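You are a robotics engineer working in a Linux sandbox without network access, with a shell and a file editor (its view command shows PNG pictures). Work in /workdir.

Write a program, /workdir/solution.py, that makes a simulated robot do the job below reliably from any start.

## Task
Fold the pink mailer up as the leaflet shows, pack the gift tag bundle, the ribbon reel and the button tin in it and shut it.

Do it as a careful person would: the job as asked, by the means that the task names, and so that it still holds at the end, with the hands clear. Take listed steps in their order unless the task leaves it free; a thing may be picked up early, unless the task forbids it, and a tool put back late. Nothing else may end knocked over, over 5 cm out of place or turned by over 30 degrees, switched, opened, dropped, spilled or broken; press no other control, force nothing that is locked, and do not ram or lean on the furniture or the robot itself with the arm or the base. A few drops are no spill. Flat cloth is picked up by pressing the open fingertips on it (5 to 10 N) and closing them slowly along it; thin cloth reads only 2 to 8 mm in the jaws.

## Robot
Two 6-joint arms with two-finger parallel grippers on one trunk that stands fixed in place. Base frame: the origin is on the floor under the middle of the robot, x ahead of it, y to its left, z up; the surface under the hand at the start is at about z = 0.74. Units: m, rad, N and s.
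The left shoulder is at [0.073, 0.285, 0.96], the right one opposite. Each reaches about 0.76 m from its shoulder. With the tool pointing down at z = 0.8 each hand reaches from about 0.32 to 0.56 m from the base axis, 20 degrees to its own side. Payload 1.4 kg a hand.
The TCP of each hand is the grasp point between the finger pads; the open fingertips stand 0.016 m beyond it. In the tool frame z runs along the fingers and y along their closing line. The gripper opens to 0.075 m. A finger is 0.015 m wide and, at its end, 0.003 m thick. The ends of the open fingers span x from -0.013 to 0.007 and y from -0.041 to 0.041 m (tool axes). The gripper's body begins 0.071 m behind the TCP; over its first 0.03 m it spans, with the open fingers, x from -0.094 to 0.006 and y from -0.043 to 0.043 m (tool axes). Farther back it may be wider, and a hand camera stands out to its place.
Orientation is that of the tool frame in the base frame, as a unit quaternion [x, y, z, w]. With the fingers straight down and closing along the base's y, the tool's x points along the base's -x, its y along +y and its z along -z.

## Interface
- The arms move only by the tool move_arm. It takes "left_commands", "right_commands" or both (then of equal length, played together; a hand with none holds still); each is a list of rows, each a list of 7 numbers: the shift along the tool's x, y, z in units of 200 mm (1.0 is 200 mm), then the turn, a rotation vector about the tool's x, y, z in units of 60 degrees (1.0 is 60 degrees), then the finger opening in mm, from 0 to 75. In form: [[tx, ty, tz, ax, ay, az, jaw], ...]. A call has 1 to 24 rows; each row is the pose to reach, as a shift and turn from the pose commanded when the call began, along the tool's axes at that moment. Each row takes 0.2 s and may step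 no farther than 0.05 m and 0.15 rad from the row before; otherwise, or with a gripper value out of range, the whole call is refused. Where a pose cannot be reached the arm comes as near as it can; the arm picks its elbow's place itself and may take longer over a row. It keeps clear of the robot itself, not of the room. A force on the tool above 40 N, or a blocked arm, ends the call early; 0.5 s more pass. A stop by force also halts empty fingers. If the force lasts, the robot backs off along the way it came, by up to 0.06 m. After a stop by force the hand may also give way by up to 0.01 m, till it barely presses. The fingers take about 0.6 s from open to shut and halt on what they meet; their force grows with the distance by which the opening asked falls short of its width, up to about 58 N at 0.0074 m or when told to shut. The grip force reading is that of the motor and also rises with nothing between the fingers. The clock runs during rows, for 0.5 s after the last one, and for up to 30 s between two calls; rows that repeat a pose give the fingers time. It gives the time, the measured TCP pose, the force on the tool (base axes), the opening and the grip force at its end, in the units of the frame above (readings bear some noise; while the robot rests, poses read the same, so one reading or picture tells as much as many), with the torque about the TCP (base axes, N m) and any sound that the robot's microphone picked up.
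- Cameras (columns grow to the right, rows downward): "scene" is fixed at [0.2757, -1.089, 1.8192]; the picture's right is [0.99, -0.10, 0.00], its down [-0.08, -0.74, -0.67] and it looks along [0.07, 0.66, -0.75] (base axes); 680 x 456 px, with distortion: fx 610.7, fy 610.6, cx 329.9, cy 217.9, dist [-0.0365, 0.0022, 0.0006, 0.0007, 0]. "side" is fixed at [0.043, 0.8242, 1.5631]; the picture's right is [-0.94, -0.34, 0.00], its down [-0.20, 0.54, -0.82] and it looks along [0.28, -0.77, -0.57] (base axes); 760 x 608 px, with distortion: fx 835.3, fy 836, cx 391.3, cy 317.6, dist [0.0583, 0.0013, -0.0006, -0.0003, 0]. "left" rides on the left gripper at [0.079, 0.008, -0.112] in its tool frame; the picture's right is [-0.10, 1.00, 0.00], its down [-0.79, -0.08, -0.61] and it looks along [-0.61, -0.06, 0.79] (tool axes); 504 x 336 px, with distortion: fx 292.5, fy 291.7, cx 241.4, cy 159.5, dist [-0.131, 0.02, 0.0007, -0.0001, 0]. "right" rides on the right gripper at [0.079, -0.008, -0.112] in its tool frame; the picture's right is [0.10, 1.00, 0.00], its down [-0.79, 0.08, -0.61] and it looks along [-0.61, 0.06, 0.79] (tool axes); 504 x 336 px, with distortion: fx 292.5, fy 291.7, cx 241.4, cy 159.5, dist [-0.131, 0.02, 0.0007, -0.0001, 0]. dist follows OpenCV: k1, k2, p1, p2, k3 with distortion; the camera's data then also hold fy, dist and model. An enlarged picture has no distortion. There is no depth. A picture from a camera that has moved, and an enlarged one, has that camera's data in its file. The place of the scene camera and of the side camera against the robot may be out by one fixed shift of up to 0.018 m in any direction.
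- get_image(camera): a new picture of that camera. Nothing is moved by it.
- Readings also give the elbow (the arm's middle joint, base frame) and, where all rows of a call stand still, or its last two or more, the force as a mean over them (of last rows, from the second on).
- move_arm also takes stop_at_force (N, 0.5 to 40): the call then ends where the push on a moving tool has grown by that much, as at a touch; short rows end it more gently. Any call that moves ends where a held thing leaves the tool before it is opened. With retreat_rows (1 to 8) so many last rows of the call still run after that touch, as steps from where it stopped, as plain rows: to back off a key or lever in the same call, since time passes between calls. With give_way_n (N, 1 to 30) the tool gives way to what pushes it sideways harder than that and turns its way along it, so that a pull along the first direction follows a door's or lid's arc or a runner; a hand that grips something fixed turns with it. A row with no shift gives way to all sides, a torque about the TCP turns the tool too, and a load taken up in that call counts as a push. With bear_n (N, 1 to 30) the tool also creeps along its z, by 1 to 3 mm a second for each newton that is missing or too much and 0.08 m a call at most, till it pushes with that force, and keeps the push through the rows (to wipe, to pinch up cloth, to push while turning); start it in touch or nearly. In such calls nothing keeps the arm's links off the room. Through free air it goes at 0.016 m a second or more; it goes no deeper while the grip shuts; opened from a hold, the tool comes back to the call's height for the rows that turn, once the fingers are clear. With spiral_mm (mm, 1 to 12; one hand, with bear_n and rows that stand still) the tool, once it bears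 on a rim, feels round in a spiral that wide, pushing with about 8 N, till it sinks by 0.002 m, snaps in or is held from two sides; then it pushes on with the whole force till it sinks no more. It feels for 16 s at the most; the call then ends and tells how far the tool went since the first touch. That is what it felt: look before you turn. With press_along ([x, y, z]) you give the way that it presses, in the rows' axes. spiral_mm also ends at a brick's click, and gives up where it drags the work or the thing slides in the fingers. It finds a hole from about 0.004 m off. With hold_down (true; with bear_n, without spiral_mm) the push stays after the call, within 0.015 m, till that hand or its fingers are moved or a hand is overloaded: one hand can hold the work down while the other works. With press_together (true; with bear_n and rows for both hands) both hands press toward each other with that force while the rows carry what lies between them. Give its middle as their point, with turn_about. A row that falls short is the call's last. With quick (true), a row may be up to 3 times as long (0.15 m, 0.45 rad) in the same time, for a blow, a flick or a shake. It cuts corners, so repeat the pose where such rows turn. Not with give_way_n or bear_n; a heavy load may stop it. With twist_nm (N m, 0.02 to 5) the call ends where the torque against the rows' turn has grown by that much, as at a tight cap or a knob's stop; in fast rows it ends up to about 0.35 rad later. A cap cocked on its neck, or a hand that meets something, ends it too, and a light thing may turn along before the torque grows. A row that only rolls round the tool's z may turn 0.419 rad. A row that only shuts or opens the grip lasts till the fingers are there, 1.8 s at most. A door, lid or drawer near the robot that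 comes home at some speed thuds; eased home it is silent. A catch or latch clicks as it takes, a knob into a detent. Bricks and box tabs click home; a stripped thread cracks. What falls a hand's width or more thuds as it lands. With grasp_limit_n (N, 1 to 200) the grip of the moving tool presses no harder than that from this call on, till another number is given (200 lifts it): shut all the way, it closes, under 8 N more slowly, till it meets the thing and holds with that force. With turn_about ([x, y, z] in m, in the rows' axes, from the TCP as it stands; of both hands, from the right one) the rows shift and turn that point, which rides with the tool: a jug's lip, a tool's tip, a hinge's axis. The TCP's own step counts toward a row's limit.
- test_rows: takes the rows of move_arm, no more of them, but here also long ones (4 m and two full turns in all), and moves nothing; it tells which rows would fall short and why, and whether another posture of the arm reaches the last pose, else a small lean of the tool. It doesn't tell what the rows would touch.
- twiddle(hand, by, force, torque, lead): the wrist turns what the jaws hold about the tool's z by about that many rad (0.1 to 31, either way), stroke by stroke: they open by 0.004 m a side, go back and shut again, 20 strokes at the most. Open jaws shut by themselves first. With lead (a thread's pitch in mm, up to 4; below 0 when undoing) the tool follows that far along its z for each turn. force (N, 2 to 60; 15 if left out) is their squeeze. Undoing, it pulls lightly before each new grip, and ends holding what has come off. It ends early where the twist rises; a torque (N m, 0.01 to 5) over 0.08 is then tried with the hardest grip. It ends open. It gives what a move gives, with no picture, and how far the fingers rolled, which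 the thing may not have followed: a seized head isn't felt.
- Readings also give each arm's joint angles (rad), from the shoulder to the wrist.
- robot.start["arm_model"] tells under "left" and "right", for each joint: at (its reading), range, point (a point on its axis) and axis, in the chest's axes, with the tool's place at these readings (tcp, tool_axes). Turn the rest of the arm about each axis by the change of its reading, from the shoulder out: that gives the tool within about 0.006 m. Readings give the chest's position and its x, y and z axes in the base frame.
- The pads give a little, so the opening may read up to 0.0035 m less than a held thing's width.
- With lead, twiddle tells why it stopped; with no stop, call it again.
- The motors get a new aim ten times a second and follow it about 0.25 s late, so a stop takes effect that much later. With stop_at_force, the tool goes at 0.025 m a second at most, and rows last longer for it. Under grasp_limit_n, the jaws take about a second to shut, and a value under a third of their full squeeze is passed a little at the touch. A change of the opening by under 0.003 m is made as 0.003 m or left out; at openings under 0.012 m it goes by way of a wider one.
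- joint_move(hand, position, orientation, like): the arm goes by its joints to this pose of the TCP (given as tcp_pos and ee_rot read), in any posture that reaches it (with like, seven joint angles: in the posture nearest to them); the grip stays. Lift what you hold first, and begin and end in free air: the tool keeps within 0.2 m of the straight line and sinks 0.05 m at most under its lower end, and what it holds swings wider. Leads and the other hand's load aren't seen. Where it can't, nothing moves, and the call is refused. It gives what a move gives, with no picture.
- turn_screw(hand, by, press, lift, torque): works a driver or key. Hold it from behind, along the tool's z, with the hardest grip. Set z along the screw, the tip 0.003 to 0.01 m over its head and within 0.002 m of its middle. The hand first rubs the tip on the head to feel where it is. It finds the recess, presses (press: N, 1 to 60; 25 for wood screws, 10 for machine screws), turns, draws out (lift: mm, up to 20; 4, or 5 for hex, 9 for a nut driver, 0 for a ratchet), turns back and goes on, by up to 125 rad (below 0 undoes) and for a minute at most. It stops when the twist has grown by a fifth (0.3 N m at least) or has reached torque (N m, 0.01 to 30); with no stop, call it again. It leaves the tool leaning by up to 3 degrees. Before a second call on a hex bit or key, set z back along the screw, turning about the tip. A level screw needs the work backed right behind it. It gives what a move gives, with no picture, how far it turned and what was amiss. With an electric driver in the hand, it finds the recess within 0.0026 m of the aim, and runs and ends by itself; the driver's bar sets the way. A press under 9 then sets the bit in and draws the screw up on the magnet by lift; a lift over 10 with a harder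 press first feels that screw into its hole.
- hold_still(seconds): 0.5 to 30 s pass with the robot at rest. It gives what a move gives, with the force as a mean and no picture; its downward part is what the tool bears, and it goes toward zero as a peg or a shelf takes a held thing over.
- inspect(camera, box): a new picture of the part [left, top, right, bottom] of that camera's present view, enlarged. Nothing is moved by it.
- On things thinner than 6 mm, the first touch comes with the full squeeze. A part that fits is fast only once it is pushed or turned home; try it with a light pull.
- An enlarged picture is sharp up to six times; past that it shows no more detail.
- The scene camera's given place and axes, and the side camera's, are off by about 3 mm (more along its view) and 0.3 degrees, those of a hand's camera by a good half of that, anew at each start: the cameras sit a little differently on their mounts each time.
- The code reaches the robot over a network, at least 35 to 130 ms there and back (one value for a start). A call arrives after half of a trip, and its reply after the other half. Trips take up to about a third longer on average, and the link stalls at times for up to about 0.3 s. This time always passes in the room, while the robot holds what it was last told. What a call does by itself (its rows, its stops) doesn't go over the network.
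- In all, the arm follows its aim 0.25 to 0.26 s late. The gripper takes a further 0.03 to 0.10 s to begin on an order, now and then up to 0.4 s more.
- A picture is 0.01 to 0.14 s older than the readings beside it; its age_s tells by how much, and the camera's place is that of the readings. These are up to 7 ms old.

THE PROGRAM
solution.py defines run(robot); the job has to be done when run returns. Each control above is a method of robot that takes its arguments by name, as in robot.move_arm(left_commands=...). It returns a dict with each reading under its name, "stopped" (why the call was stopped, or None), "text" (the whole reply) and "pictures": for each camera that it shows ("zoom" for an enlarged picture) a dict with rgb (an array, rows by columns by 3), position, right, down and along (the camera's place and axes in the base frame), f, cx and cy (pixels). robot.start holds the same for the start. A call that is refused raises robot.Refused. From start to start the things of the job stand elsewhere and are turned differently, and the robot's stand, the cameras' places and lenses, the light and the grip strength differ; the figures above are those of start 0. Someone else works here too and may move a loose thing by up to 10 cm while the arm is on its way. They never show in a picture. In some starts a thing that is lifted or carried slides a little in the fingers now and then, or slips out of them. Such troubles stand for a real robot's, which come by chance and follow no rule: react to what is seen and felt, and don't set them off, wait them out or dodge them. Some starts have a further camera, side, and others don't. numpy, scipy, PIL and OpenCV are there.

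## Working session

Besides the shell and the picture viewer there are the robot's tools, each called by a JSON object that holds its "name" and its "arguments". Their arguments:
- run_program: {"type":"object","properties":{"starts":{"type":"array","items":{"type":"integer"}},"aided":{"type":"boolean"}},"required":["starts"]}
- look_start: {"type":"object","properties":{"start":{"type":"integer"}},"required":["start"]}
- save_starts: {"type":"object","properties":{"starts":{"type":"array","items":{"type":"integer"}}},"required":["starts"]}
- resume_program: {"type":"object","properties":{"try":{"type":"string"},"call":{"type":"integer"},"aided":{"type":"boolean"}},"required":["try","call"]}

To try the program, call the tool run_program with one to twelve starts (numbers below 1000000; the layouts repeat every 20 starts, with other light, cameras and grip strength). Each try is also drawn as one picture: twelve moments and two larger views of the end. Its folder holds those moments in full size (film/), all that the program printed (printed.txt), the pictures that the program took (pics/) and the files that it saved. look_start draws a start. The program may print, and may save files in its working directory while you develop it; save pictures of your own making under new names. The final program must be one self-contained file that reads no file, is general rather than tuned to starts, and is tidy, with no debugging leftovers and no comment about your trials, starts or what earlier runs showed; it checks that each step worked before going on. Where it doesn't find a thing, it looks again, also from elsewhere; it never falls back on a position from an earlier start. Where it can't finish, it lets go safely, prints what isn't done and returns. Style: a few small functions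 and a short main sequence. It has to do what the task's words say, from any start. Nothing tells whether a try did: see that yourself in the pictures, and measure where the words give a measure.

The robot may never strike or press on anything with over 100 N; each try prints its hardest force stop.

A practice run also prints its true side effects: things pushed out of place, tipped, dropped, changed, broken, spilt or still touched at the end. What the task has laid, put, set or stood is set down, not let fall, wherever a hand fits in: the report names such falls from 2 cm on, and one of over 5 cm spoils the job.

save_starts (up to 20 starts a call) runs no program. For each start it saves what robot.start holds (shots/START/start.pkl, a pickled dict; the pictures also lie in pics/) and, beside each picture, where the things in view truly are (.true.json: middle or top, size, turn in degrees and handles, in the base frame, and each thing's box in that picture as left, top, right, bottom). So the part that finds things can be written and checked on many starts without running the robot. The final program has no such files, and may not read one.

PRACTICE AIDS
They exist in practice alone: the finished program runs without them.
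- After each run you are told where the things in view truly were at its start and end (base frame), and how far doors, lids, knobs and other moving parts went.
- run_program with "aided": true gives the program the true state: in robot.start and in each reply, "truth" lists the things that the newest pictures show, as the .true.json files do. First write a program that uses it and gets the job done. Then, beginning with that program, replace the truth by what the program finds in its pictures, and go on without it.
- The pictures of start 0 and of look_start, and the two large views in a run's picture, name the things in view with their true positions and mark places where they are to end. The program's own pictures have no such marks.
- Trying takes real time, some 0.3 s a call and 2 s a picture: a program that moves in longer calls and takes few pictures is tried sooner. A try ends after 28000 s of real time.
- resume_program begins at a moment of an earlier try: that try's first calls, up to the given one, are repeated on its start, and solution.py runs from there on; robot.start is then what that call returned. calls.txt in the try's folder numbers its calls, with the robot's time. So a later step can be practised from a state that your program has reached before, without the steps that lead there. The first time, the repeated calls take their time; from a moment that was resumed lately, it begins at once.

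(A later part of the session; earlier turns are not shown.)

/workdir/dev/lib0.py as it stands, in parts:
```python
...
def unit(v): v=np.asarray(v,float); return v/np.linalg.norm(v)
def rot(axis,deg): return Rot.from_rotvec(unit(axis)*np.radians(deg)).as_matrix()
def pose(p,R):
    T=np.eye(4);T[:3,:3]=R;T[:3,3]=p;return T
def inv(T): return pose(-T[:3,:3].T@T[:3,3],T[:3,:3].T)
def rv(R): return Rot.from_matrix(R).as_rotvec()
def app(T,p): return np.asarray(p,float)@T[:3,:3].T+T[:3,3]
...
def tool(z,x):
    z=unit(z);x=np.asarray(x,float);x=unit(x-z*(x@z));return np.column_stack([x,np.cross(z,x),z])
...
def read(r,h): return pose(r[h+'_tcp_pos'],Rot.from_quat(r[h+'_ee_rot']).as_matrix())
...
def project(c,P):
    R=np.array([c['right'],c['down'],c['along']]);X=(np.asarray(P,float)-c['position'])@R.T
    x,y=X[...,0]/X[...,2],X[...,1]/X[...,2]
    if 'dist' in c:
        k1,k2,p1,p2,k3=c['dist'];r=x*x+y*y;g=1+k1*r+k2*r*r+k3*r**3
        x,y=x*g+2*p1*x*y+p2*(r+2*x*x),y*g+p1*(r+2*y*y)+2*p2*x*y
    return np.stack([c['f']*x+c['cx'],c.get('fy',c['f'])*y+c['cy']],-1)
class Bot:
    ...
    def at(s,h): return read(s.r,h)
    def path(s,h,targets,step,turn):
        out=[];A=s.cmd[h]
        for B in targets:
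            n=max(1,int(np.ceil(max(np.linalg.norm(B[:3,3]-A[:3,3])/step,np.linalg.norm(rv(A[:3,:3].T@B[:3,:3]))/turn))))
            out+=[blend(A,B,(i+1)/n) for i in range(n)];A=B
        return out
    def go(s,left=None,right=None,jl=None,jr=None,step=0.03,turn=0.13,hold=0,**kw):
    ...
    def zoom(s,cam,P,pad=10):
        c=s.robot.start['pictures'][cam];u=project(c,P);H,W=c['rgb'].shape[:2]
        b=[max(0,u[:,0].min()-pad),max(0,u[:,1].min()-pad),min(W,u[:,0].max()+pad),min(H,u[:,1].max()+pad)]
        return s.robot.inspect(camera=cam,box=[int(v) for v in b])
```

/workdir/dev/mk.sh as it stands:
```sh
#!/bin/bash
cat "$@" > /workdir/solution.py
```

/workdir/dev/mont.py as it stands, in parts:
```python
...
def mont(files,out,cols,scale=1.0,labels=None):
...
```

{"name": "run_program", "arguments": {"starts": [19], "aided": true}}

```text
start 19: the program ran to its end; ended at 63 s after 59 calls; force stops 0; side effects: none; picture: runs/004_start19/film.png
truly, at the start (base frame, m): pink mailer middle [0.366, 0.072, 0.741], turned -89.0 degrees; gift tag bundle middle [0.468, 0.291, 0.748], turned 164.0 degrees; pink mailer inside top [0.37, 0.072, 0.743], turned -89.0 degrees; ribbon reel middle [0.29, -0.251, 0.748], turned -34.0 degrees; button tin middle [0.565, -0.272, 0.748], turned -165.0 degrees; pink mailer right inner wall middle [0.369, -0.107, 0.741], turned to 0.0 degrees (shut 90.0, open 0.0); pink mailer right wall top middle [0.368, -0.078, 0.741], turned to -0.0 degrees (shut 90.0, open 0.0); pink mailer right front ear middle [0.291, -0.041, 0.741], turned to -0.0 degrees (shut 90.0, open 0.0); pink mailer right outer wall middle [0.368, -0.048, 0.741], turned to -0.0 degrees (shut 90.0, open 0.0); pink mailer left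 front ear middle [0.288, 0.183, 0.741], turned to -0.0 degrees (shut 90.0, open 0.0); pink mailer right back ear middle [0.444, -0.039, 0.741], turned to 0.0 degrees (shut 90.0, open 0.0); pink mailer front wall middle [0.288, 0.071, 0.741], turned to 0.0 degrees (shut 90.0, open 0.0); pink mailer left outer wall middle [0.364, 0.192, 0.741], turned to -0.0 degrees (shut 90.0, open 0.0); pink mailer left wall top middle [0.364, 0.222, 0.741], turned to -0.0 degrees (shut 90.0, open 0.0); pink mailer left inner wall middle [0.363, 0.251, 0.741], turned to -0.0 degrees (shut 90.0, open 0.0); pink mailer left back ear middle [0.441, 0.185, 0.741], turned to 0.0 degrees (shut 90.0, open 0.0)
truly, at the end (base frame, m): pink mailer middle [0.366, 0.072, 0.741], turned -89.0 degrees; gift tag bundle middle [0.468, 0.291, 0.748], turned 164.0 degrees; pink mailer inside top [0.37, 0.072, 0.743], turned -89.0 degrees; ribbon reel middle [0.29, -0.251, 0.748], turned -34.0 degrees; button tin middle [0.565, -0.272, 0.748], turned -165.0 degrees; pink mailer right inner wall middle [0.369, -0.107, 0.741], turned to 0.0 degrees (shut 90.0, open 0.0); pink mailer right wall top middle [0.368, -0.078, 0.741], turned to -0.0 degrees (shut 90.0, open 0.0); pink mailer right front ear middle [0.291, -0.041, 0.741], turned to -0.0 degrees (shut 90.0, open 0.0); pink mailer right outer wall middle [0.368, -0.048, 0.741], turned to -0.0 degrees (shut 90.0, open 0.0); pink mailer right back ear middle [0.444, -0.039, 0.741], turned to 0.0 degrees (shut 90.0, open 0.0); pink mailer front wall middle [0.288, 0.071, 0.741], turned to 0.0 degrees (shut 90.0, open 0.0); pink mailer right lid wing middle [0.523, -0.027, 0.741], turned to 0.0 degrees (shut 90.0, open 0.0); cage door middle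 [0.383, -0.643, 0.8], turned -90.0 degrees; pink mailer back wall middle [0.444, 0.073, 0.741], turned to -0.0 degrees (shut 90.0, open 0.0); pink mailer left inner wall middle [0.363, 0.251, 0.741], turned to -0.0 degrees (shut 90.0, open 0.0); cage side middle [0.443, -0.643, 0.8], turned -90.0 degrees
truly, parts that move: pink mailer right inner wall turns from 90 (shut) to 0 (open) degrees: 0 at the start, 0 to 0 on the way, 0 at the end; pink mailer right wall top turns from 90 (shut) to 0 (open) degrees: -0 at the start, -0 to -0 on the way, -0 at the end; pink mailer right front ear turns from 90 (shut) to 0 (open) degrees: -0 at the start, -0 to -0 on the way, -0 at the end; pink mailer right outer wall turns from 90 (shut) to 0 (open) degrees: -0 at the start, -0 to -0 on the way, -0 at the end; pink mailer left front ear turns from 90 (shut) to 0 (open) degrees: -0 at the start, -0 to -0 on the way, -0 at the end; pink mailer right back ear turns from 90 (shut) to 0 (open) degrees: 0 at the start, 0 to 0 on the way, 0 at the end; pink mailer front wall turns from 90 (shut) to 0 (open) degrees: 0 at the start, 0 to 0 on the way, 0 at the end; pink mailer left outer wall turns from 90 (shut) to 0 (open) degrees: -0 at the start, -0 to -0 on the way, -0 at the end
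left [ 0.0003 -0.0002  0.0026] [-1.5 -0.5 -0.7] [0.597, 0.49, 0.0, 1.358, 1.272, 1.553, 0.604]
left [-0.0012 -0.0068  0.0108] [-1.3 -0.5  0.5] [0.553, 0.532, 0.0, 1.583, 1.007, 1.555, -0.119]
left [-0.0036  0.0022 -0.0079] [0.4 2.  1.4] [0.62, 0.515, 0.0, 1.695, 0.965, 1.557, -0.908]
left [0.0022 0.0004 0.0052] [ 1.2 -1.2 -1. ] [0.035, 0.59, 0.0, 2.014, 0.483, 0.808, 0.049]
left [-0.0026  0.0037 -0.0057] [0.5 2.3 1.4] [0.129, 0.414, 0.0, 2.218, 0.386, 0.803, -1.335]
left [ 0.0008 -0.0002  0.0068] [-1.3 -0.5 -0.6] [0.625, 0.51, 0.0, 1.946, 0.23, 1.859, 0.571]
left [ 0.0071 -0.0012 -0.002 ] [ 0.5 -7.8  0.1] [0.501, 1.065, 0.0, 0.916, 1.503, 1.388, 0.49]
left [-0.0078  0.0004 -0.0097] [ 0.  -3.9 -0.4] [0.632, 0.431, 0.0, 1.485, 1.169, 1.613, 0.641]
right [-0.0035 -0.0294  0.0083] [ 2.6 -1.1  0.7] [0.805, 0.836, 0.0, 0.768, 1.492, 1.553, 0.775]
right [-0.0153 -0.03   -0.0025] [-0.4  1.7 -0.5] [0.773, 0.826, 0.0, 1.155, 1.185, 1.555, 0.066]
right [-0.0106 -0.0371 -0.0086] [-1.   1.9 -1.5] [0.831, 0.782, 0.0, 1.255, 1.141, 1.555, -0.731]
right [-0.0135 -0.0341 -0.0088] [-1.4  1.6  0.8] [0.347, 0.651, 0.0, 2.002, 0.225, 0.846, 0.426]
right [-0.0121 -0.0344 -0.0062] [-0.1  3.  -1.1] [0.463, 0.469, 0.0, 2.162, 0.131, 0.866, -0.944]
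right [-0.0079 -0.0326  0.0101] [ 1.7 -0.7  0.6] [0.838, 0.728, 0.0, 1.552, 0.456, 1.932, 0.742]
right [ 0.0138 -0.0259  0.0003] [  1.7 -23.   -0.8] [0.73, 1.236, 0.0, 0.468, 1.515, 1.471, 0.716]
right [-0.0279 -0.0363 -0.0305] [ -0.1 -17.8   0.8] [0.934, 0.536, 0.0, 1.407, 1.009, 1.819, 0.878]
```

```bash
cd /workdir; ls runs/004_start19 . ; cat > dev/a1.py <<'E'
exec(open('dev/lib0.py').read())
B,out=pickle.load(open('runs/004_start19/e1.pkl','rb'))
def rect(c,u0,u1,v0,v1,res,z=0.003):
    U,V=np.meshgrid(np.arange(u0,u1,res),np.arange(v1,v0,-res))
    px=project(c,app(B,np.stack([U,V,0*U+z],-1))).astype(np.float32)
    return cv2.remap(c['rgb'][...,::-1].copy(),px[...,0],px[...,1],cv2.INTER_CUBIC)
res=0.0003
im=rect(out[0][1],-.12,.27,-.22,.22,res)
for k in (1,2,3):
    a=rect(out[k][1],-.12,.27,-.22,.22,res);m=cv2.erode((a.sum(2)>0).astype(np.uint8),np.ones((9,9)))>0;im[m]=a[m]
cv2.imwrite('v/rect.png',im)
for u in np.arange(-.12,.27,.02):
    x=int(round((u+.12)/res));cv2.line(im,(x,0),(x,12),(0,255,255));cv2.putText(im,'%d'%round(u*1000),(x-12,26),0,.45,(0,255,255))
for v in np.arange(-.22,.22,.02):
    y=int(round((.22-v)/res));cv2.line(im,(0,y),(12,y),(0,255,255));cv2.putText(im,'%d'%round(v*1000),(14,y+4),0,.45,(0,255,255))
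cv2.imwrite('v/a.png',im)
T={}
for o in out[:4]:
    for t in o[2]:T[t['name']]=t
for n,t in sorted(T.items()):
    if 'pivot' in t: print(n,(app(inv(B),t['centre'])*1000).round(1),(app(inv(B),t['pivot'])*1000).round(1),[(app(inv(B),h)*1000).round(1) for h in t.get('handles',[])],t['shut_open'])
E
python3 dev/a1.py
```

```text
.:
dev
pics
runs
shots
solution.py
start0
v

runs/004_start19:
calls.txt
e1.pkl
film
film.png
pics
printed.txt
solution.py
pink mailer left inner wall [1.00e-01 1.79e+02 1.00e+00] [  0.7 153.    1. ] [array([  0.4, 197. ,   1. ])] [90.0, 0.0]
pink mailer left wall top [  0.6 150.    1. ] [  0.5 146.    1. ] [] [90.0, 0.0]
```

View /workdir/v/a.png

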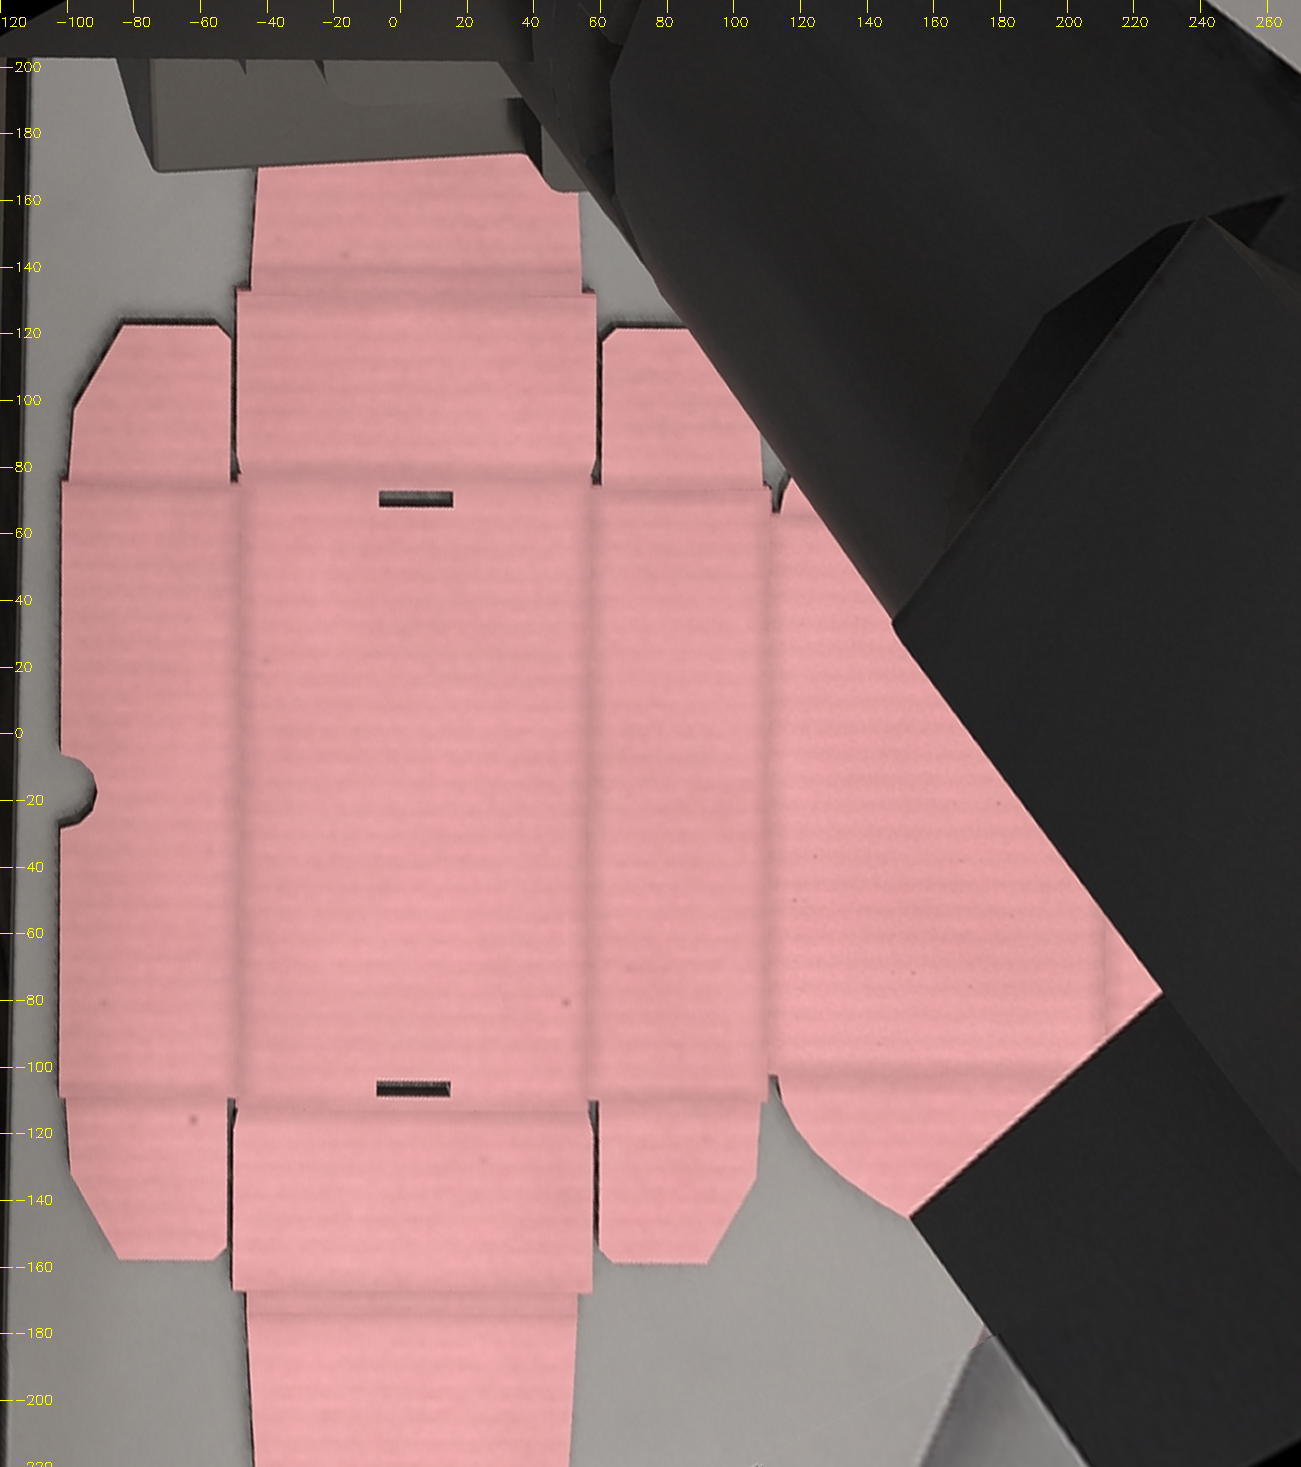

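```bash
cd /workdir; cat >> dev/a1.py <<'E'
print([o[0] for o in out[:10]])
im=rect(out[4][1],-.12,.27,-.22,.22,res)
for k in (5,6,7):
    a=rect(out[k][1],-.12,.27,-.22,.22,res);m=cv2.erode((a.sum(2)>0).astype(np.uint8),np.ones((9,9)))>0;im[m]=a[m]
cv2.imwrite('v/rect.png',im)
for u in np.arange(-.12,.27,.02):
    x=int(round((u+.12)/res));cv2.line(im,(x,0),(x,12),(0,255,255));cv2.putText(im,'%d'%round(u*1000),(x-12,26),0,.45,(0,255,255))
for v in np.arange(-.22,.22,.02):
    y=int(round((.22-v)/res));cv2.line(im,(0,y),(12,y),(0,255,255));cv2.putText(im,'%d'%round(v*1000),(14,y+4),0,.45,(0,255,255))
cv2.imwrite('v/a.png',im)
for o in out[:8]:
    for t in o[2]:T[t['name']]=t
np.set_printoptions(suppress=True)
for n,t in sorted(T.items()):
    if 'pivot' in t: print(n,(app(inv(B),t['centre'])*1000).round(1),(app(inv(B),t['pivot'])*1000).round(1),[(app(inv(B),h)*1000).round(1) for h in t.get('handles',[])],t['shut_open'])
E
python3 dev/a1.py
```

```text
pink mailer left inner wall [1.00e-01 1.79e+02 1.00e+00] [  0.7 153.    1. ] [array([  0.4, 197. ,   1. ])] [90.0, 0.0]
pink mailer left wall top [  0.6 150.    1. ] [  0.5 146.    1. ] [] [90.0, 0.0]
['scene', 'scene', 'scene', 'scene', 'side', 'side', 'side', 'side', 'left', 'sc']
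pink mailer left inner wall [  0.1 179.    1. ] [  0.7 153.    1. ] [array([  0.4, 197. ,   1. ])] [90.0, 0.0]
pink mailer left wall top [  0.6 150.    1. ] [  0.5 146.    1. ] [] [90.0, 0.0]
```

View /workdir/v/a.png

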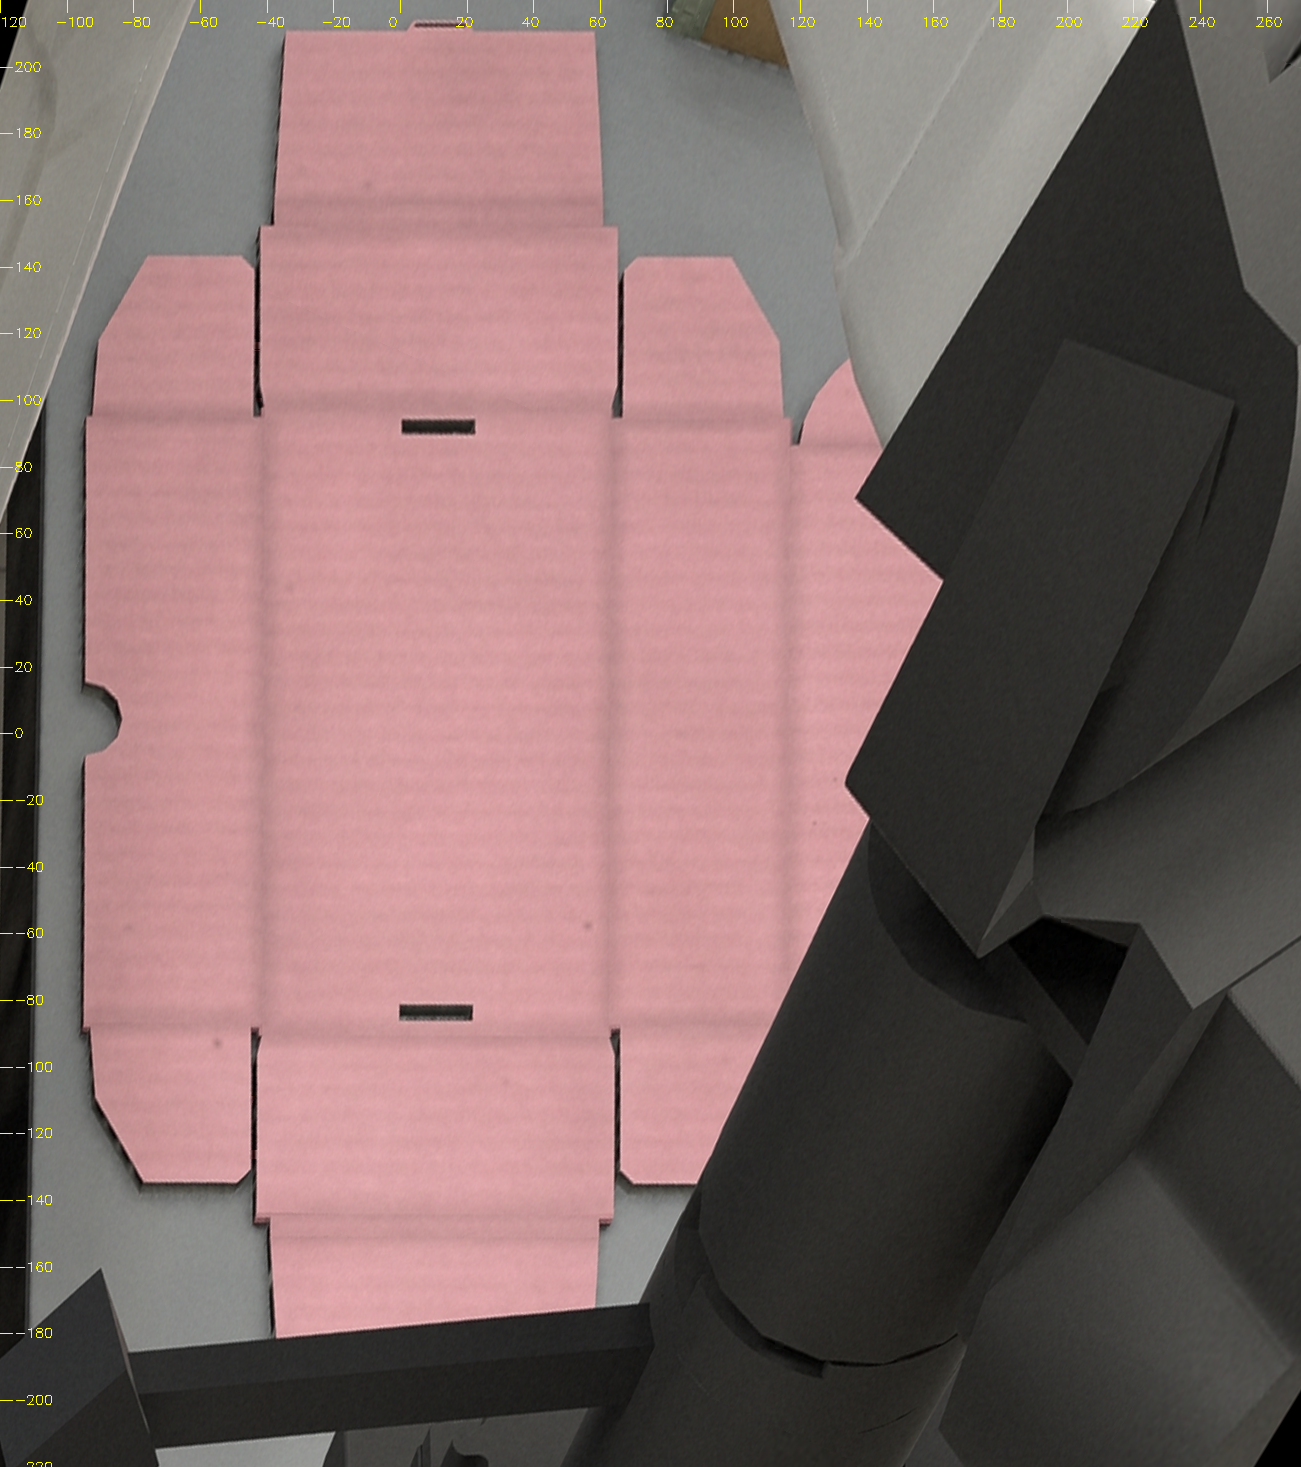

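```bash
cd /workdir; cat > dev/e2.py <<'E'
def run(robot):
    b=Bot(robot)
    m=[t for t in robot.start['truth'] if t['name']=='pink mailer'][0]
    B=pose([*m['centre'][:2],0.74],rot([0,0,1],m['yaw']+90))
    out=[]
    for cam in('scene',):
        for (u0,u1,v0,v1) in[(-.11,.26,-.21,.21),(.04,.26,-.14,.14),(-.06,.06,.12,.215)]:
            r=b.zoom(cam,app(B,[[u,v,0] for u in(u0,u1) for v in(v0,v1)]),2)
            out.append((cam,r['pictures']['zoom'],r['truth']))
    c=robot.start['pictures']['scene']
    p=np.array([0.42,0.2,0.9]);d=unit(p-c['position'])
    z=unit(np.cross(np.cross(d,[0,0,-1]),d));side=np.cross(d,z)
    for R,j in[(tool(z,side),0),(tool(z,-d),0),(tool(z,-d),75),(tool(z,-side),75)]:
        b.go(left=pose(p,R),jl=j,hold=4)
        r=b.zoom('scene',app(b.at('left'),[[x,y,z] for x in(-.1,.1) for y in(-.07,.07) for z in(-.19,.03)]),2)
        out.append(('g',r['pictures']['zoom'],b.at('left')))
        print((b.at('left')-b.cmd['left'])[:3,3].round(4),b.r['left_joint angles'])
        r=robot.get_image(camera='left')
        out.append(('h',r['pictures']['left'],b.at('left')))
    pickle.dump((B,out),open('e1.pkl','wb'))
E
dev/mk.sh dev/lib0.py dev/e2.py
```

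```text
(no output)
```

{"name": "run_program", "arguments": {"starts": [19], "aided": true}}

```text
start 19: the program ran to its end; ended at 10 s after 15 calls; force stops 0; side effects: none; picture: runs/005_start19/film.png
truly, at the start (base frame, m): pink mailer middle [0.366, 0.072, 0.741], turned -89.0 degrees; gift tag bundle middle [0.468, 0.291, 0.748], turned 164.0 degrees; pink mailer inside top [0.37, 0.072, 0.743], turned -89.0 degrees; ribbon reel middle [0.29, -0.251, 0.748], turned -34.0 degrees; button tin middle [0.565, -0.272, 0.748], turned -165.0 degrees; pink mailer right inner wall middle [0.369, -0.107, 0.741], turned to 0.0 degrees (shut 90.0, open 0.0); pink mailer right wall top middle [0.368, -0.078, 0.741], turned to -0.0 degrees (shut 90.0, open 0.0); pink mailer right front ear middle [0.291, -0.041, 0.741], turned to -0.0 degrees (shut 90.0, open 0.0); pink mailer right outer wall middle [0.368, -0.048, 0.741], turned to -0.0 degrees (shut 90.0, open 0.0); pink mailer left front ear middle [0.288, 0.183, 0.741], turned to -0.0 degrees (shut 90.0, open 0.0); pink mailer right back ear middle [0.444, -0.039, 0.741], turned to 0.0 degrees (shut 90.0, open 0.0); pink mailer front wall middle [0.288, 0.071, 0.741], turned to 0.0 degrees (shut 90.0, open 0.0); pink mailer left outer wall middle [0.364, 0.192, 0.741], turned to -0.0 degrees (shut 90.0, open 0.0); pink mailer left wall top middle [0.364, 0.222, 0.741], turned to -0.0 degrees (shut 90.0, open 0.0); pink mailer left inner wall middle [0.363, 0.251, 0.741], turned to -0.0 degrees (shut 90.0, open 0.0); pink mailer left back ear middle [0.441, 0.185, 0.741], turned to 0.0 degrees (shut 90.0, open 0.0)
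truly, at the end (base frame, m): pink mailer middle [0.366, 0.072, 0.741], turned -89.0 degrees; gift tag bundle middle [0.468, 0.291, 0.748], turned 164.0 degrees; pink mailer inside top [0.37, 0.072, 0.743], turned -89.0 degrees; ribbon reel middle [0.29, -0.251, 0.748], turned -34.0 degrees; button tin middle [0.565, -0.272, 0.748], turned -165.0 degrees; pink mailer right inner wall middle [0.369, -0.107, 0.741], turned to 0.0 degrees (shut 90.0, open 0.0); pink mailer right wall top middle [0.368, -0.078, 0.741], turned to -0.0 degrees (shut 90.0, open 0.0); pink mailer right front ear middle [0.291, -0.041, 0.741], turned to -0.0 degrees (shut 90.0, open 0.0); pink mailer right outer wall middle [0.368, -0.048, 0.741], turned to -0.0 degrees (shut 90.0, open 0.0); pink mailer left front ear middle [0.288, 0.183, 0.741], turned to -0.0 degrees (shut 90.0, open 0.0); pink mailer left outer wall middle [0.364, 0.192, 0.741], turned to -0.0 degrees (shut 90.0, open 0.0); pink mailer left wall top middle [0.364, 0.222, 0.741], turned to -0.0 degrees (shut 90.0, open 0.0); pink mailer front wall middle [0.288, 0.071, 0.741], turned to 0.0 degrees (shut 90.0, open 0.0); pink mailer left inner wall middle [0.363, 0.251, 0.741], turned to -0.0 degrees (shut 90.0, open 0.0); pink mailer right back ear middle [0.444, -0.039, 0.741], turned to 0.0 degrees (shut 90.0, open 0.0); pink mailer left back ear middle [0.441, 0.185, 0.741], turned to 0.0 degrees (shut 90.0, open 0.0)
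truly, parts that move: pink mailer right inner wall turns from 90 (shut) to 0 (open) degrees: 0 at the start, 0 to 0 on the way, 0 at the end; pink mailer right wall top turns from 90 (shut) to 0 (open) degrees: -0 at the start, -0 to -0 on the way, -0 at the end; pink mailer right front ear turns from 90 (shut) to 0 (open) degrees: -0 at the start, -0 to -0 on the way, -0 at the end; pink mailer right outer wall turns from 90 (shut) to 0 (open) degrees: -0 at the start, -0 to -0 on the way, -0 at the end; pink mailer left front ear turns from 90 (shut) to 0 (open) degrees: -0 at the start, -0 to -0 on the way, -0 at the end; pink mailer right back ear turns from 90 (shut) to 0 (open) degrees: 0 at the start, 0 to 0 on the way, 0 at the end; pink mailer front wall turns from 90 (shut) to 0 (open) degrees: 0 at the start, 0 to 0 on the way, 0 at the end; pink mailer left outer wall turns from 90 (shut) to 0 (open) degrees: -0 at the start, -0 to -0 on the way, -0 at the end
[-0.1045 -0.0524  0.1027] [0.476, 0.326, 0.0, 1.368, 1.51, 1.511, 0.185]
[-0.1019 -0.053   0.1003] [0.353, 0.183, 0.0, 1.562, 1.504, 1.508, 1.592]
[-0.102  -0.0529  0.1002] [0.353, 0.183, 0.0, 1.562, 1.504, 1.51, 1.592]
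[-0.1004 -0.0498  0.1008] [0.356, 0.113, 0.0, 1.63, 1.503, 1.508, 2.023]
```

```bash
cd /workdir; cat > dev/a2.py <<'E'
exec(open('dev/lib0.py').read())
import sys;sys.path.insert(0,'dev');from mont import mont
B,out=pickle.load(open('runs/005_start19/e1.pkl','rb'))
def rect(c,u0,u1,v0,v1,res,z=0.003):
    U,V=np.meshgrid(np.arange(u0,u1,res),np.arange(v1,v0,-res))
    px=project(c,app(B,np.stack([U,V,0*U+z],-1))).astype(np.float32)
    return cv2.remap(c['rgb'][...,::-1].copy(),px[...,0],px[...,1],cv2.INTER_CUBIC)
res=0.0003
im=rect(out[1][1],.04,.28,-.16,.12,res)
for u in np.arange(.04,.27,.02):
    x=int(round((u-.04)/res));cv2.line(im,(x,0),(x,12),(0,255,255));cv2.putText(im,'%d'%round(u*1000),(x-12,26),0,.45,(0,255,255))
for v in np.arange(-.16,.12,.02):
    y=int(round((.12-v)/res));cv2.line(im,(0,y),(12,y),(0,255,255));cv2.putText(im,'%d'%round(v*1000),(14,y+4),0,.45,(0,255,255))
cv2.imwrite('v/a.png',im)
T={}
for o in out[:3]:
    for t in o[2]:T[t['name']]=t
np.set_printoptions(suppress=True)
for n,t in sorted(T.items()):
    if 'pivot' in t: print(n,(app(inv(B),t['centre'])*1000).round(1),(app(inv(B),t['pivot'])*1000).round(1),[(app(inv(B),h)*1000).round(1) for h in t.get('handles',[])],t['shut_open'])
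ims=[]
for o in out[3:]:
    if o[0]=='g':
        im=(255*(o[1]['rgb'][...,::-1]/255.)**0.5).astype(np.uint8).copy()
        for P,col in(([[-.1,0,0],[.1,0,0]],(0,0,255)),([[0,-.05,0],[0,.05,0]],(0,255,0)),([[0,0,-.2],[0,0,.016]],(255,0,0))):
            for s in np.arange(0,np.linalg.norm(np.subtract(P[1],P[0]))+1e-6,.01):
                u=project(o[1],app(o[2],P[0]+s*unit(np.subtract(P[1],P[0]))));cv2.circle(im,tuple(u.astype(int)),2,col,-1)
        ims.append(im)
mont(ims,'v/b.png',4,1)
E
python3 dev/a2.py
```

```text
pink mailer front wall [-78.    0.4   1. ] [-51.   -0.1   1. ] [] [90.0, 0.0]
pink mailer left back ear [ 77.  111.7   1. ] [78.6 89.6  1. ] [array([ 73.3, 128.7,   1. ])] [90.0, 0.0]
pink mailer left front ear [-76.1 112.3   1. ] [-78.4  90.4   1. ] [array([-72.8, 129.3,   1. ])] [90.0, 0.0]
pink mailer left inner wall [  0.1 179.    1. ] [  0.7 153.    1. ] [array([  0.4, 197. ,   1. ])] [90.0, 0.0]
pink mailer left outer wall [  0.1 120.    1. ] [ 0.6 93.   1. ] [] [90.0, 0.0]
pink mailer left wall top [  0.6 150.    1. ] [  0.5 146.    1. ] [] [90.0, 0.0]
pink mailer right back ear [  76.1 -112.3    1. ] [ 78.4 -90.4   1. ] [array([  72.8, -129.3,    1. ])] [90.0, 0.0]
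pink mailer right front ear [ -77.  -111.7    1. ] [-78.6 -89.6   1. ] [array([ -73.3, -128.7,    1. ])] [90.0, 0.0]
pink mailer right inner wall [  -0.1 -179.     1. ] [  -0.7 -153.     1. ] [array([  -0.4, -197. ,    1. ])] [90.0, 0.0]
pink mailer right outer wall [  -0.1 -120.     1. ] [ -0.6 -93.    1. ] [] [90.0, 0.0]
pink mailer right wall top [  -0.6 -150.     1. ] [  -0.5 -146.     1. ] [] [90.0, 0.0]
```

View /workdir/v/a.png

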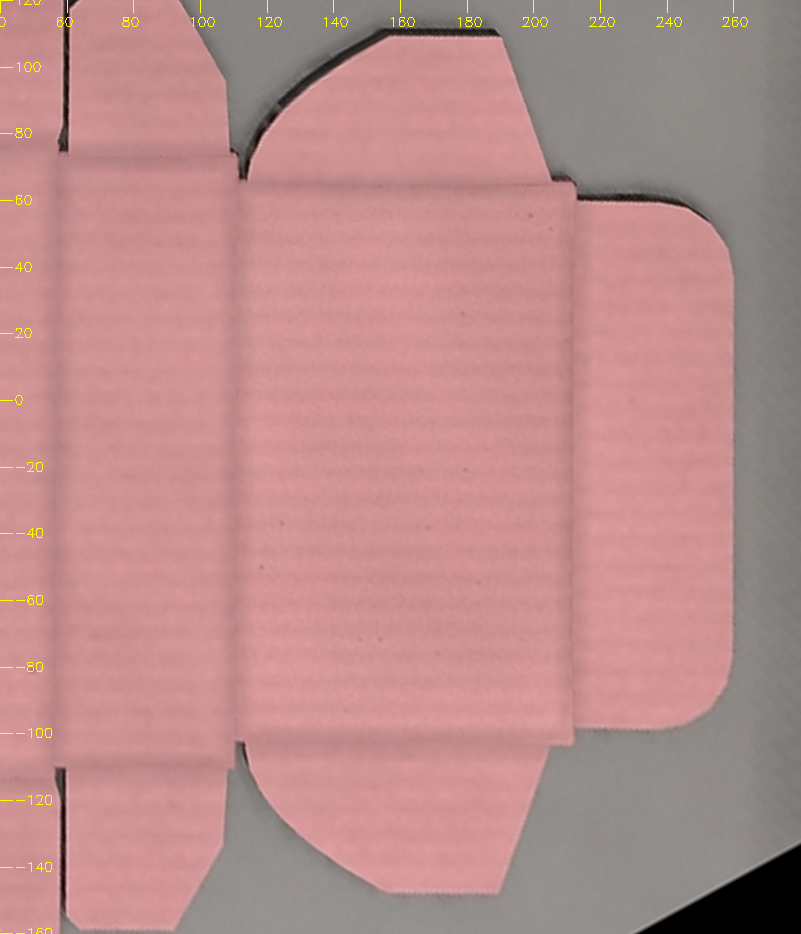

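View /workdir/v/b.png

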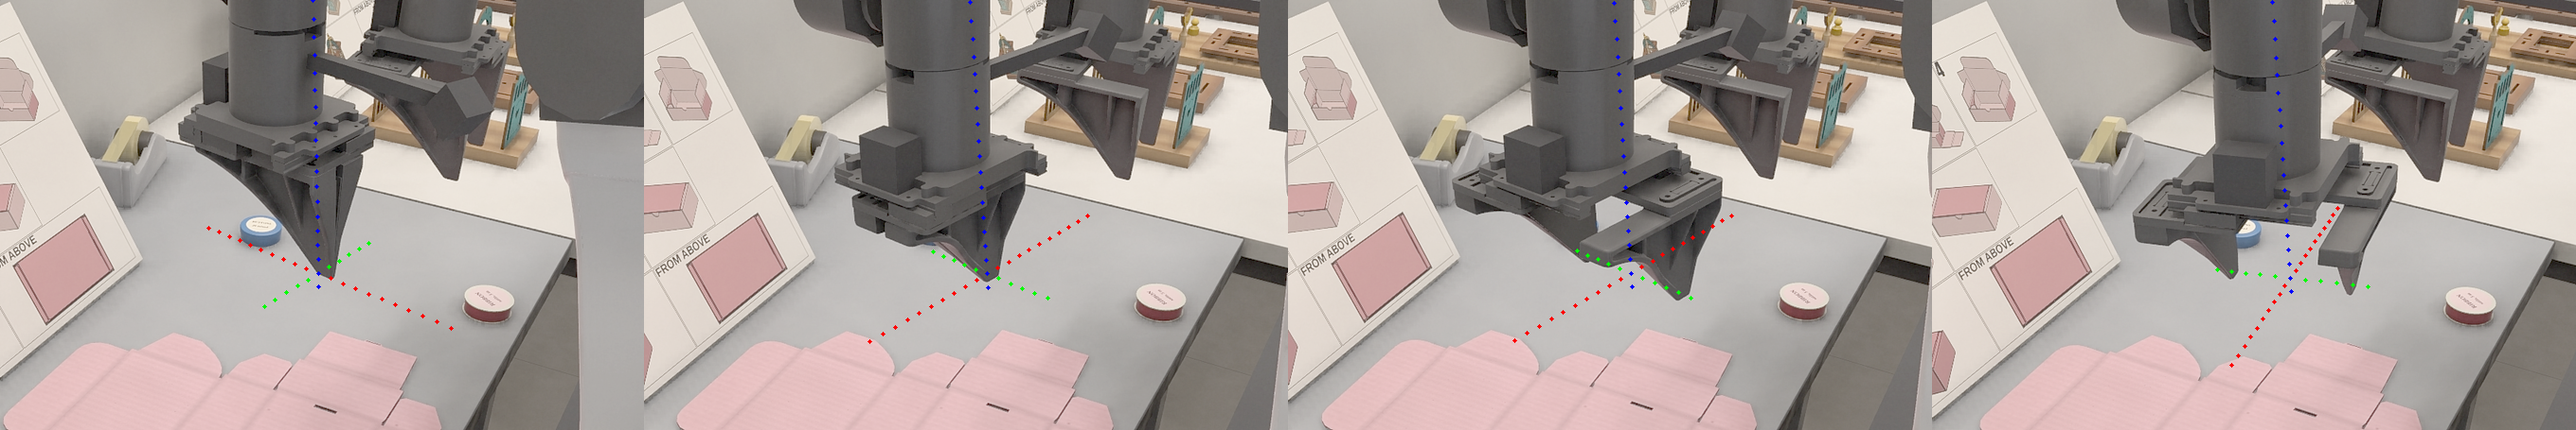

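```bash
cd /workdir; cat > dev/vis0.py <<'E'
HALF=[(-94.2,0),(-95.6,5.3),(-99.4,9.1),(-104.7,10.5),(-104.7,91),(-102.2,91),(-100.5,112.7),(-86,138),(-57.3,138),(-54.3,134.3),(-53.2,134.3),(-53.2,146.3),(-49,146.3),(-46,204.7),(-9,204.7),(9,204.7),(46,204.7),(49,146.3),(53.2,146.3),(53.2,134.3),(54.3,134.3),(57.3,138),(86,138),(100.5,112.7),(102.2,91),(104.7,91),(104.7,83),(108.7,83),(111,94.3),(119,105),(133.8,116.5),(150,125.8),(183.5,125.8),(198,83),(205,83),(205,78),(230,78),(241,75),(249,67),(252,56),(252,0)]
OUT=np.array(HALF+[(u,-v) for u,v in HALF[-2:0:-1]])/1000
def samples(poly,step=0.004,minlen=0.006):
    P=[];N=[]
    for a,b in zip(poly,np.roll(poly,-1,0)):
        L=np.linalg.norm(b-a)
        if L<minlen: continue
        n=max(1,int(L/step));d=(b-a)/L
        for s in (np.arange(n)+.5)/n: P.append(a+(b-a)*s);N.append([-d[1],d[0]])
    return np.array(P),np.array(N)
SL=np.array([(-11,85),(11,85),(11,89.3),(-11,89.3)])/1000
_s=[samples(OUT),samples(SL),samples(SL[::-1]*[1,-1])]
FP=np.vstack([np.c_[p,np.full(len(p),.003)] for p,n in _s]);FN=np.vstack([np.c_[n,np.zeros(len(n))] for p,n in _s])
def pinkness(rgb):
    f=cv2.GaussianBlur(rgb.astype(np.float32),(0,0),0.8)
    return (f[...,0]-f[...,1])/(f[...,0]+f[...,1]+40)
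def redness(rgb):
    f=cv2.GaussianBlur(rgb.astype(np.float32),(0,0),0.7)
    return f[...,0]-f[...,1]
def small(x,c=np.zeros(3)):
    R=cv2.Rodrigues(np.asarray(x[3:6],float))[0];return pose(x[:3]+c-R@c,R)
def match(img,u,n,rng,thr):
    s=np.arange(-rng-2,rng+2.01,0.5)
    X=(u[:,None]+n[:,None]*s[None,:,None]).astype(np.float32)
    pr=cv2.remap(img,X[...,0],X[...,1],cv2.INTER_LINEAR,borderValue=np.nan)
    g=np.nan_to_num(pr[:,:-6]-pr[:,6:]);s=s[3:-3]
    k=np.argmax(g*(1-0.4*(s/rng)**2),1);k=np.clip(k,1,len(s)-2);i=np.arange(len(u))
    a,b,c=g[i,k-1],g[i,k],g[i,k+1]
    d=s[k]+0.5*np.clip(0.5*(a-c)/np.minimum(a-2*b+c,-1e-6),-1,1)
    return d,b>thr
def fit_flat(c,B,ranges=(30,20,12,8,5,3,3),prior=(0.02,0.08),centre=None,free=range(6)):
    img=redness(c['rgb']);thr=0.3*np.percentile(img,97);x=np.zeros(6);free=list(free)
    centre=B[:3,3] if centre is None else centre
    sig=np.repeat(prior,3)
    H,W=img.shape
    for rng in ranges:
        f=lambda x,P=FP:project(c,app(small(x,centre)@B,P))
        u=f(x);t=f(x,FP+0.001*np.cross([0,0,1],FN))-u;n=np.c_[t[:,1],-t[:,0]];n/=np.linalg.norm(n,axis=1)[:,None]
        n*=np.sign(((f(x,FP+0.001*FN)-u)*n).sum(1))[:,None]
        X=(app(small(x,centre)@B,FP)-c['position']);dep=X@c['along']
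        d,ok=match(img,u,n,rng,thr);ok&=(dep>0.62*np.linalg.norm(X,axis=1))
        q=u+n*d[:,None]
        for _ in range(4):
            u=f(x);r=((q-u)*n).sum(1);J=np.array([((f(x+1e-5*e)-u)*n).sum(1)/1e-5 for e in np.eye(6)[free]]).T
            sc=max(rng/4,0.7);w=ok/(1+(r/sc)**2)**2/sc**2/4
            x[free]+=np.linalg.solve(J.T@(J*w[:,None])+np.diag(sig[free]**-2),J.T@(w*r)-x[free]/sig[free]**2)
    good=ok&(np.abs(r)<1.5)
    return small(x,centre)@B,good,r
E
cat > dev/a3.py <<'E'
exec(open('dev/lib0.py').read());exec(open('dev/vis0.py').read())
import sys;sys.path.insert(0,'dev');from mont import mont
np.set_printoptions(suppress=True,linewidth=150)
B,out=pickle.load(open('runs/004_start19/e1.pkl','rb'))
ims=[]
for o in out:
    if o[0] in('left','right'):
        c=o[1];T=read(o[2],o[0])
        B2,good,r=fit_flat(c,B,centre=T[:3,3])
        Tt=B@inv(B2)@T
        print(o[0],good.sum(),r[good].std().round(2),'dpos',((Tt-T)[:3,3]*1000).round(1),'drot',np.degrees(rv(Tt[:3,:3]@T[:3,:3].T)).round(1),'tool',np.degrees(rv(T[:3,:3].T@Tt[:3,:3])).round(1),np.round(o[2][o[0]+'_joint angles'],2))
        im=c['rgb'][...,::-1].copy()
        for u,g in zip(project(c,app(B2,FP)),good):
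            if abs(u).max()<1e4: cv2.circle(im,tuple(np.round(u).astype(int)),1,(0,255,0) if g else (255,0,0),-1)
        ims.append(im)
mont(ims,'v/a.png',4,0.9)
E
python3 dev/a3.py
```

```text
left 220 0.31 dpos [-0.1 -4.1  0.9] drot [ 1.2 -2.7  3.3] tool [-1.2 -2.8 -3.2] [0.6  0.49 0.   1.36 1.27 1.55 0.6 ]
left 222 0.38 dpos [-2.3 -4.1  2.2] drot [ 1.3 -2.6  3. ] tool [-2.7 -1.3 -3. ] [ 0.55  0.53  0.    1.58  1.01  1.56 -0.12]
left 160 0.35 dpos [-1.2 -0.4  2.5] drot [ 1.3 -2.8  3.3] tool [-2.8  1.  -3.3] [ 0.62  0.52  0.    1.7   0.96  1.56 -0.91]
left 167 0.37 dpos [-2.  -0.  -1.2] drot [2.4 0.5 2. ] tool [-2.5 -1.  -1.7] [0.04 0.59 0.   2.01 0.48 0.81 0.05]
left 227 0.37 dpos [-2.7  4.9 -1.3] drot [2.1 0.4 2.9] tool [-1.9  2.  -2.3] [ 0.13  0.41  0.    2.22  0.39  0.8  -1.34]
left 152 0.4 dpos [-0.1 -2.6  3.5] drot [-0.6 -2.6  3.5] tool [-1.2 -2.7 -3.3] [0.62 0.51 0.   1.95 0.23 1.86 0.57]
left 135 0.28 dpos [ 1.  -3.8 -3.6] drot [ 2.7 -2.9  1.9] tool [-1.7 -2.9 -2.8] [0.5  1.06 0.   0.92 1.5  1.39 0.49]
left 212 0.28 dpos [-0.4 -4.   0.8] drot [ 1.1 -2.7  3.3] tool [-1.3 -2.7 -3.2] [0.63 0.43 0.   1.48 1.17 1.61 0.64]
right 220 0.35 dpos [-2.4  5.1  1.4] drot [ 0.8 -2.1  1.9] tool [-0.8 -2.1 -2. ] [0.8  0.84 0.   0.77 1.49 1.55 0.78]
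right 182 0.34 dpos [-3.3  4.9 -0.1] drot [ 0.4 -1.8  2.2] tool [ 0.9 -1.6 -2.2] [0.77 0.83 0.   1.16 1.18 1.56 0.07]
right 145 0.39 dpos [-0.6  4.3 -0.1] drot [ 0.6 -1.7  1.9] tool [ 1.8 -0.6 -1.9] [ 0.83  0.78  0.    1.25  1.14  1.56 -0.73]
right 187 0.29 dpos [-3.3 -0.7  0.4] drot [-0.  -3.3  1.7] tool [ 0.2 -1.2 -3.5] [0.35 0.65 0.   2.   0.22 0.85 0.43]
right 236 0.36 dpos [-0.  -0.4  3.5] drot [ 0.  -3.1  1.2] tool [ 1.3  0.  -3.1] [ 0.46  0.47  0.    2.16  0.13  0.87 -0.94]
right 167 0.34 dpos [-3.2  2.5  3.4] drot [-0.3 -1.8  1.5] tool [-0.5 -1.7 -1.5] [0.84 0.73 0.   1.55 0.46 1.93 0.74]
right 149 0.31 dpos [-1.6  5.3  0.6] drot [ 0.9 -2.6  2.1] tool [-0.6 -2.6 -2.2] [0.73 1.24 0.   0.47 1.52 1.47 0.72]
right 236 0.35 dpos [-4.6  3.6  1.7] drot [ 0.2 -1.6  1.9] tool [-0.7 -1.6 -1.8] [0.93 0.54 0.   1.41 1.01 1.82 0.88]
```

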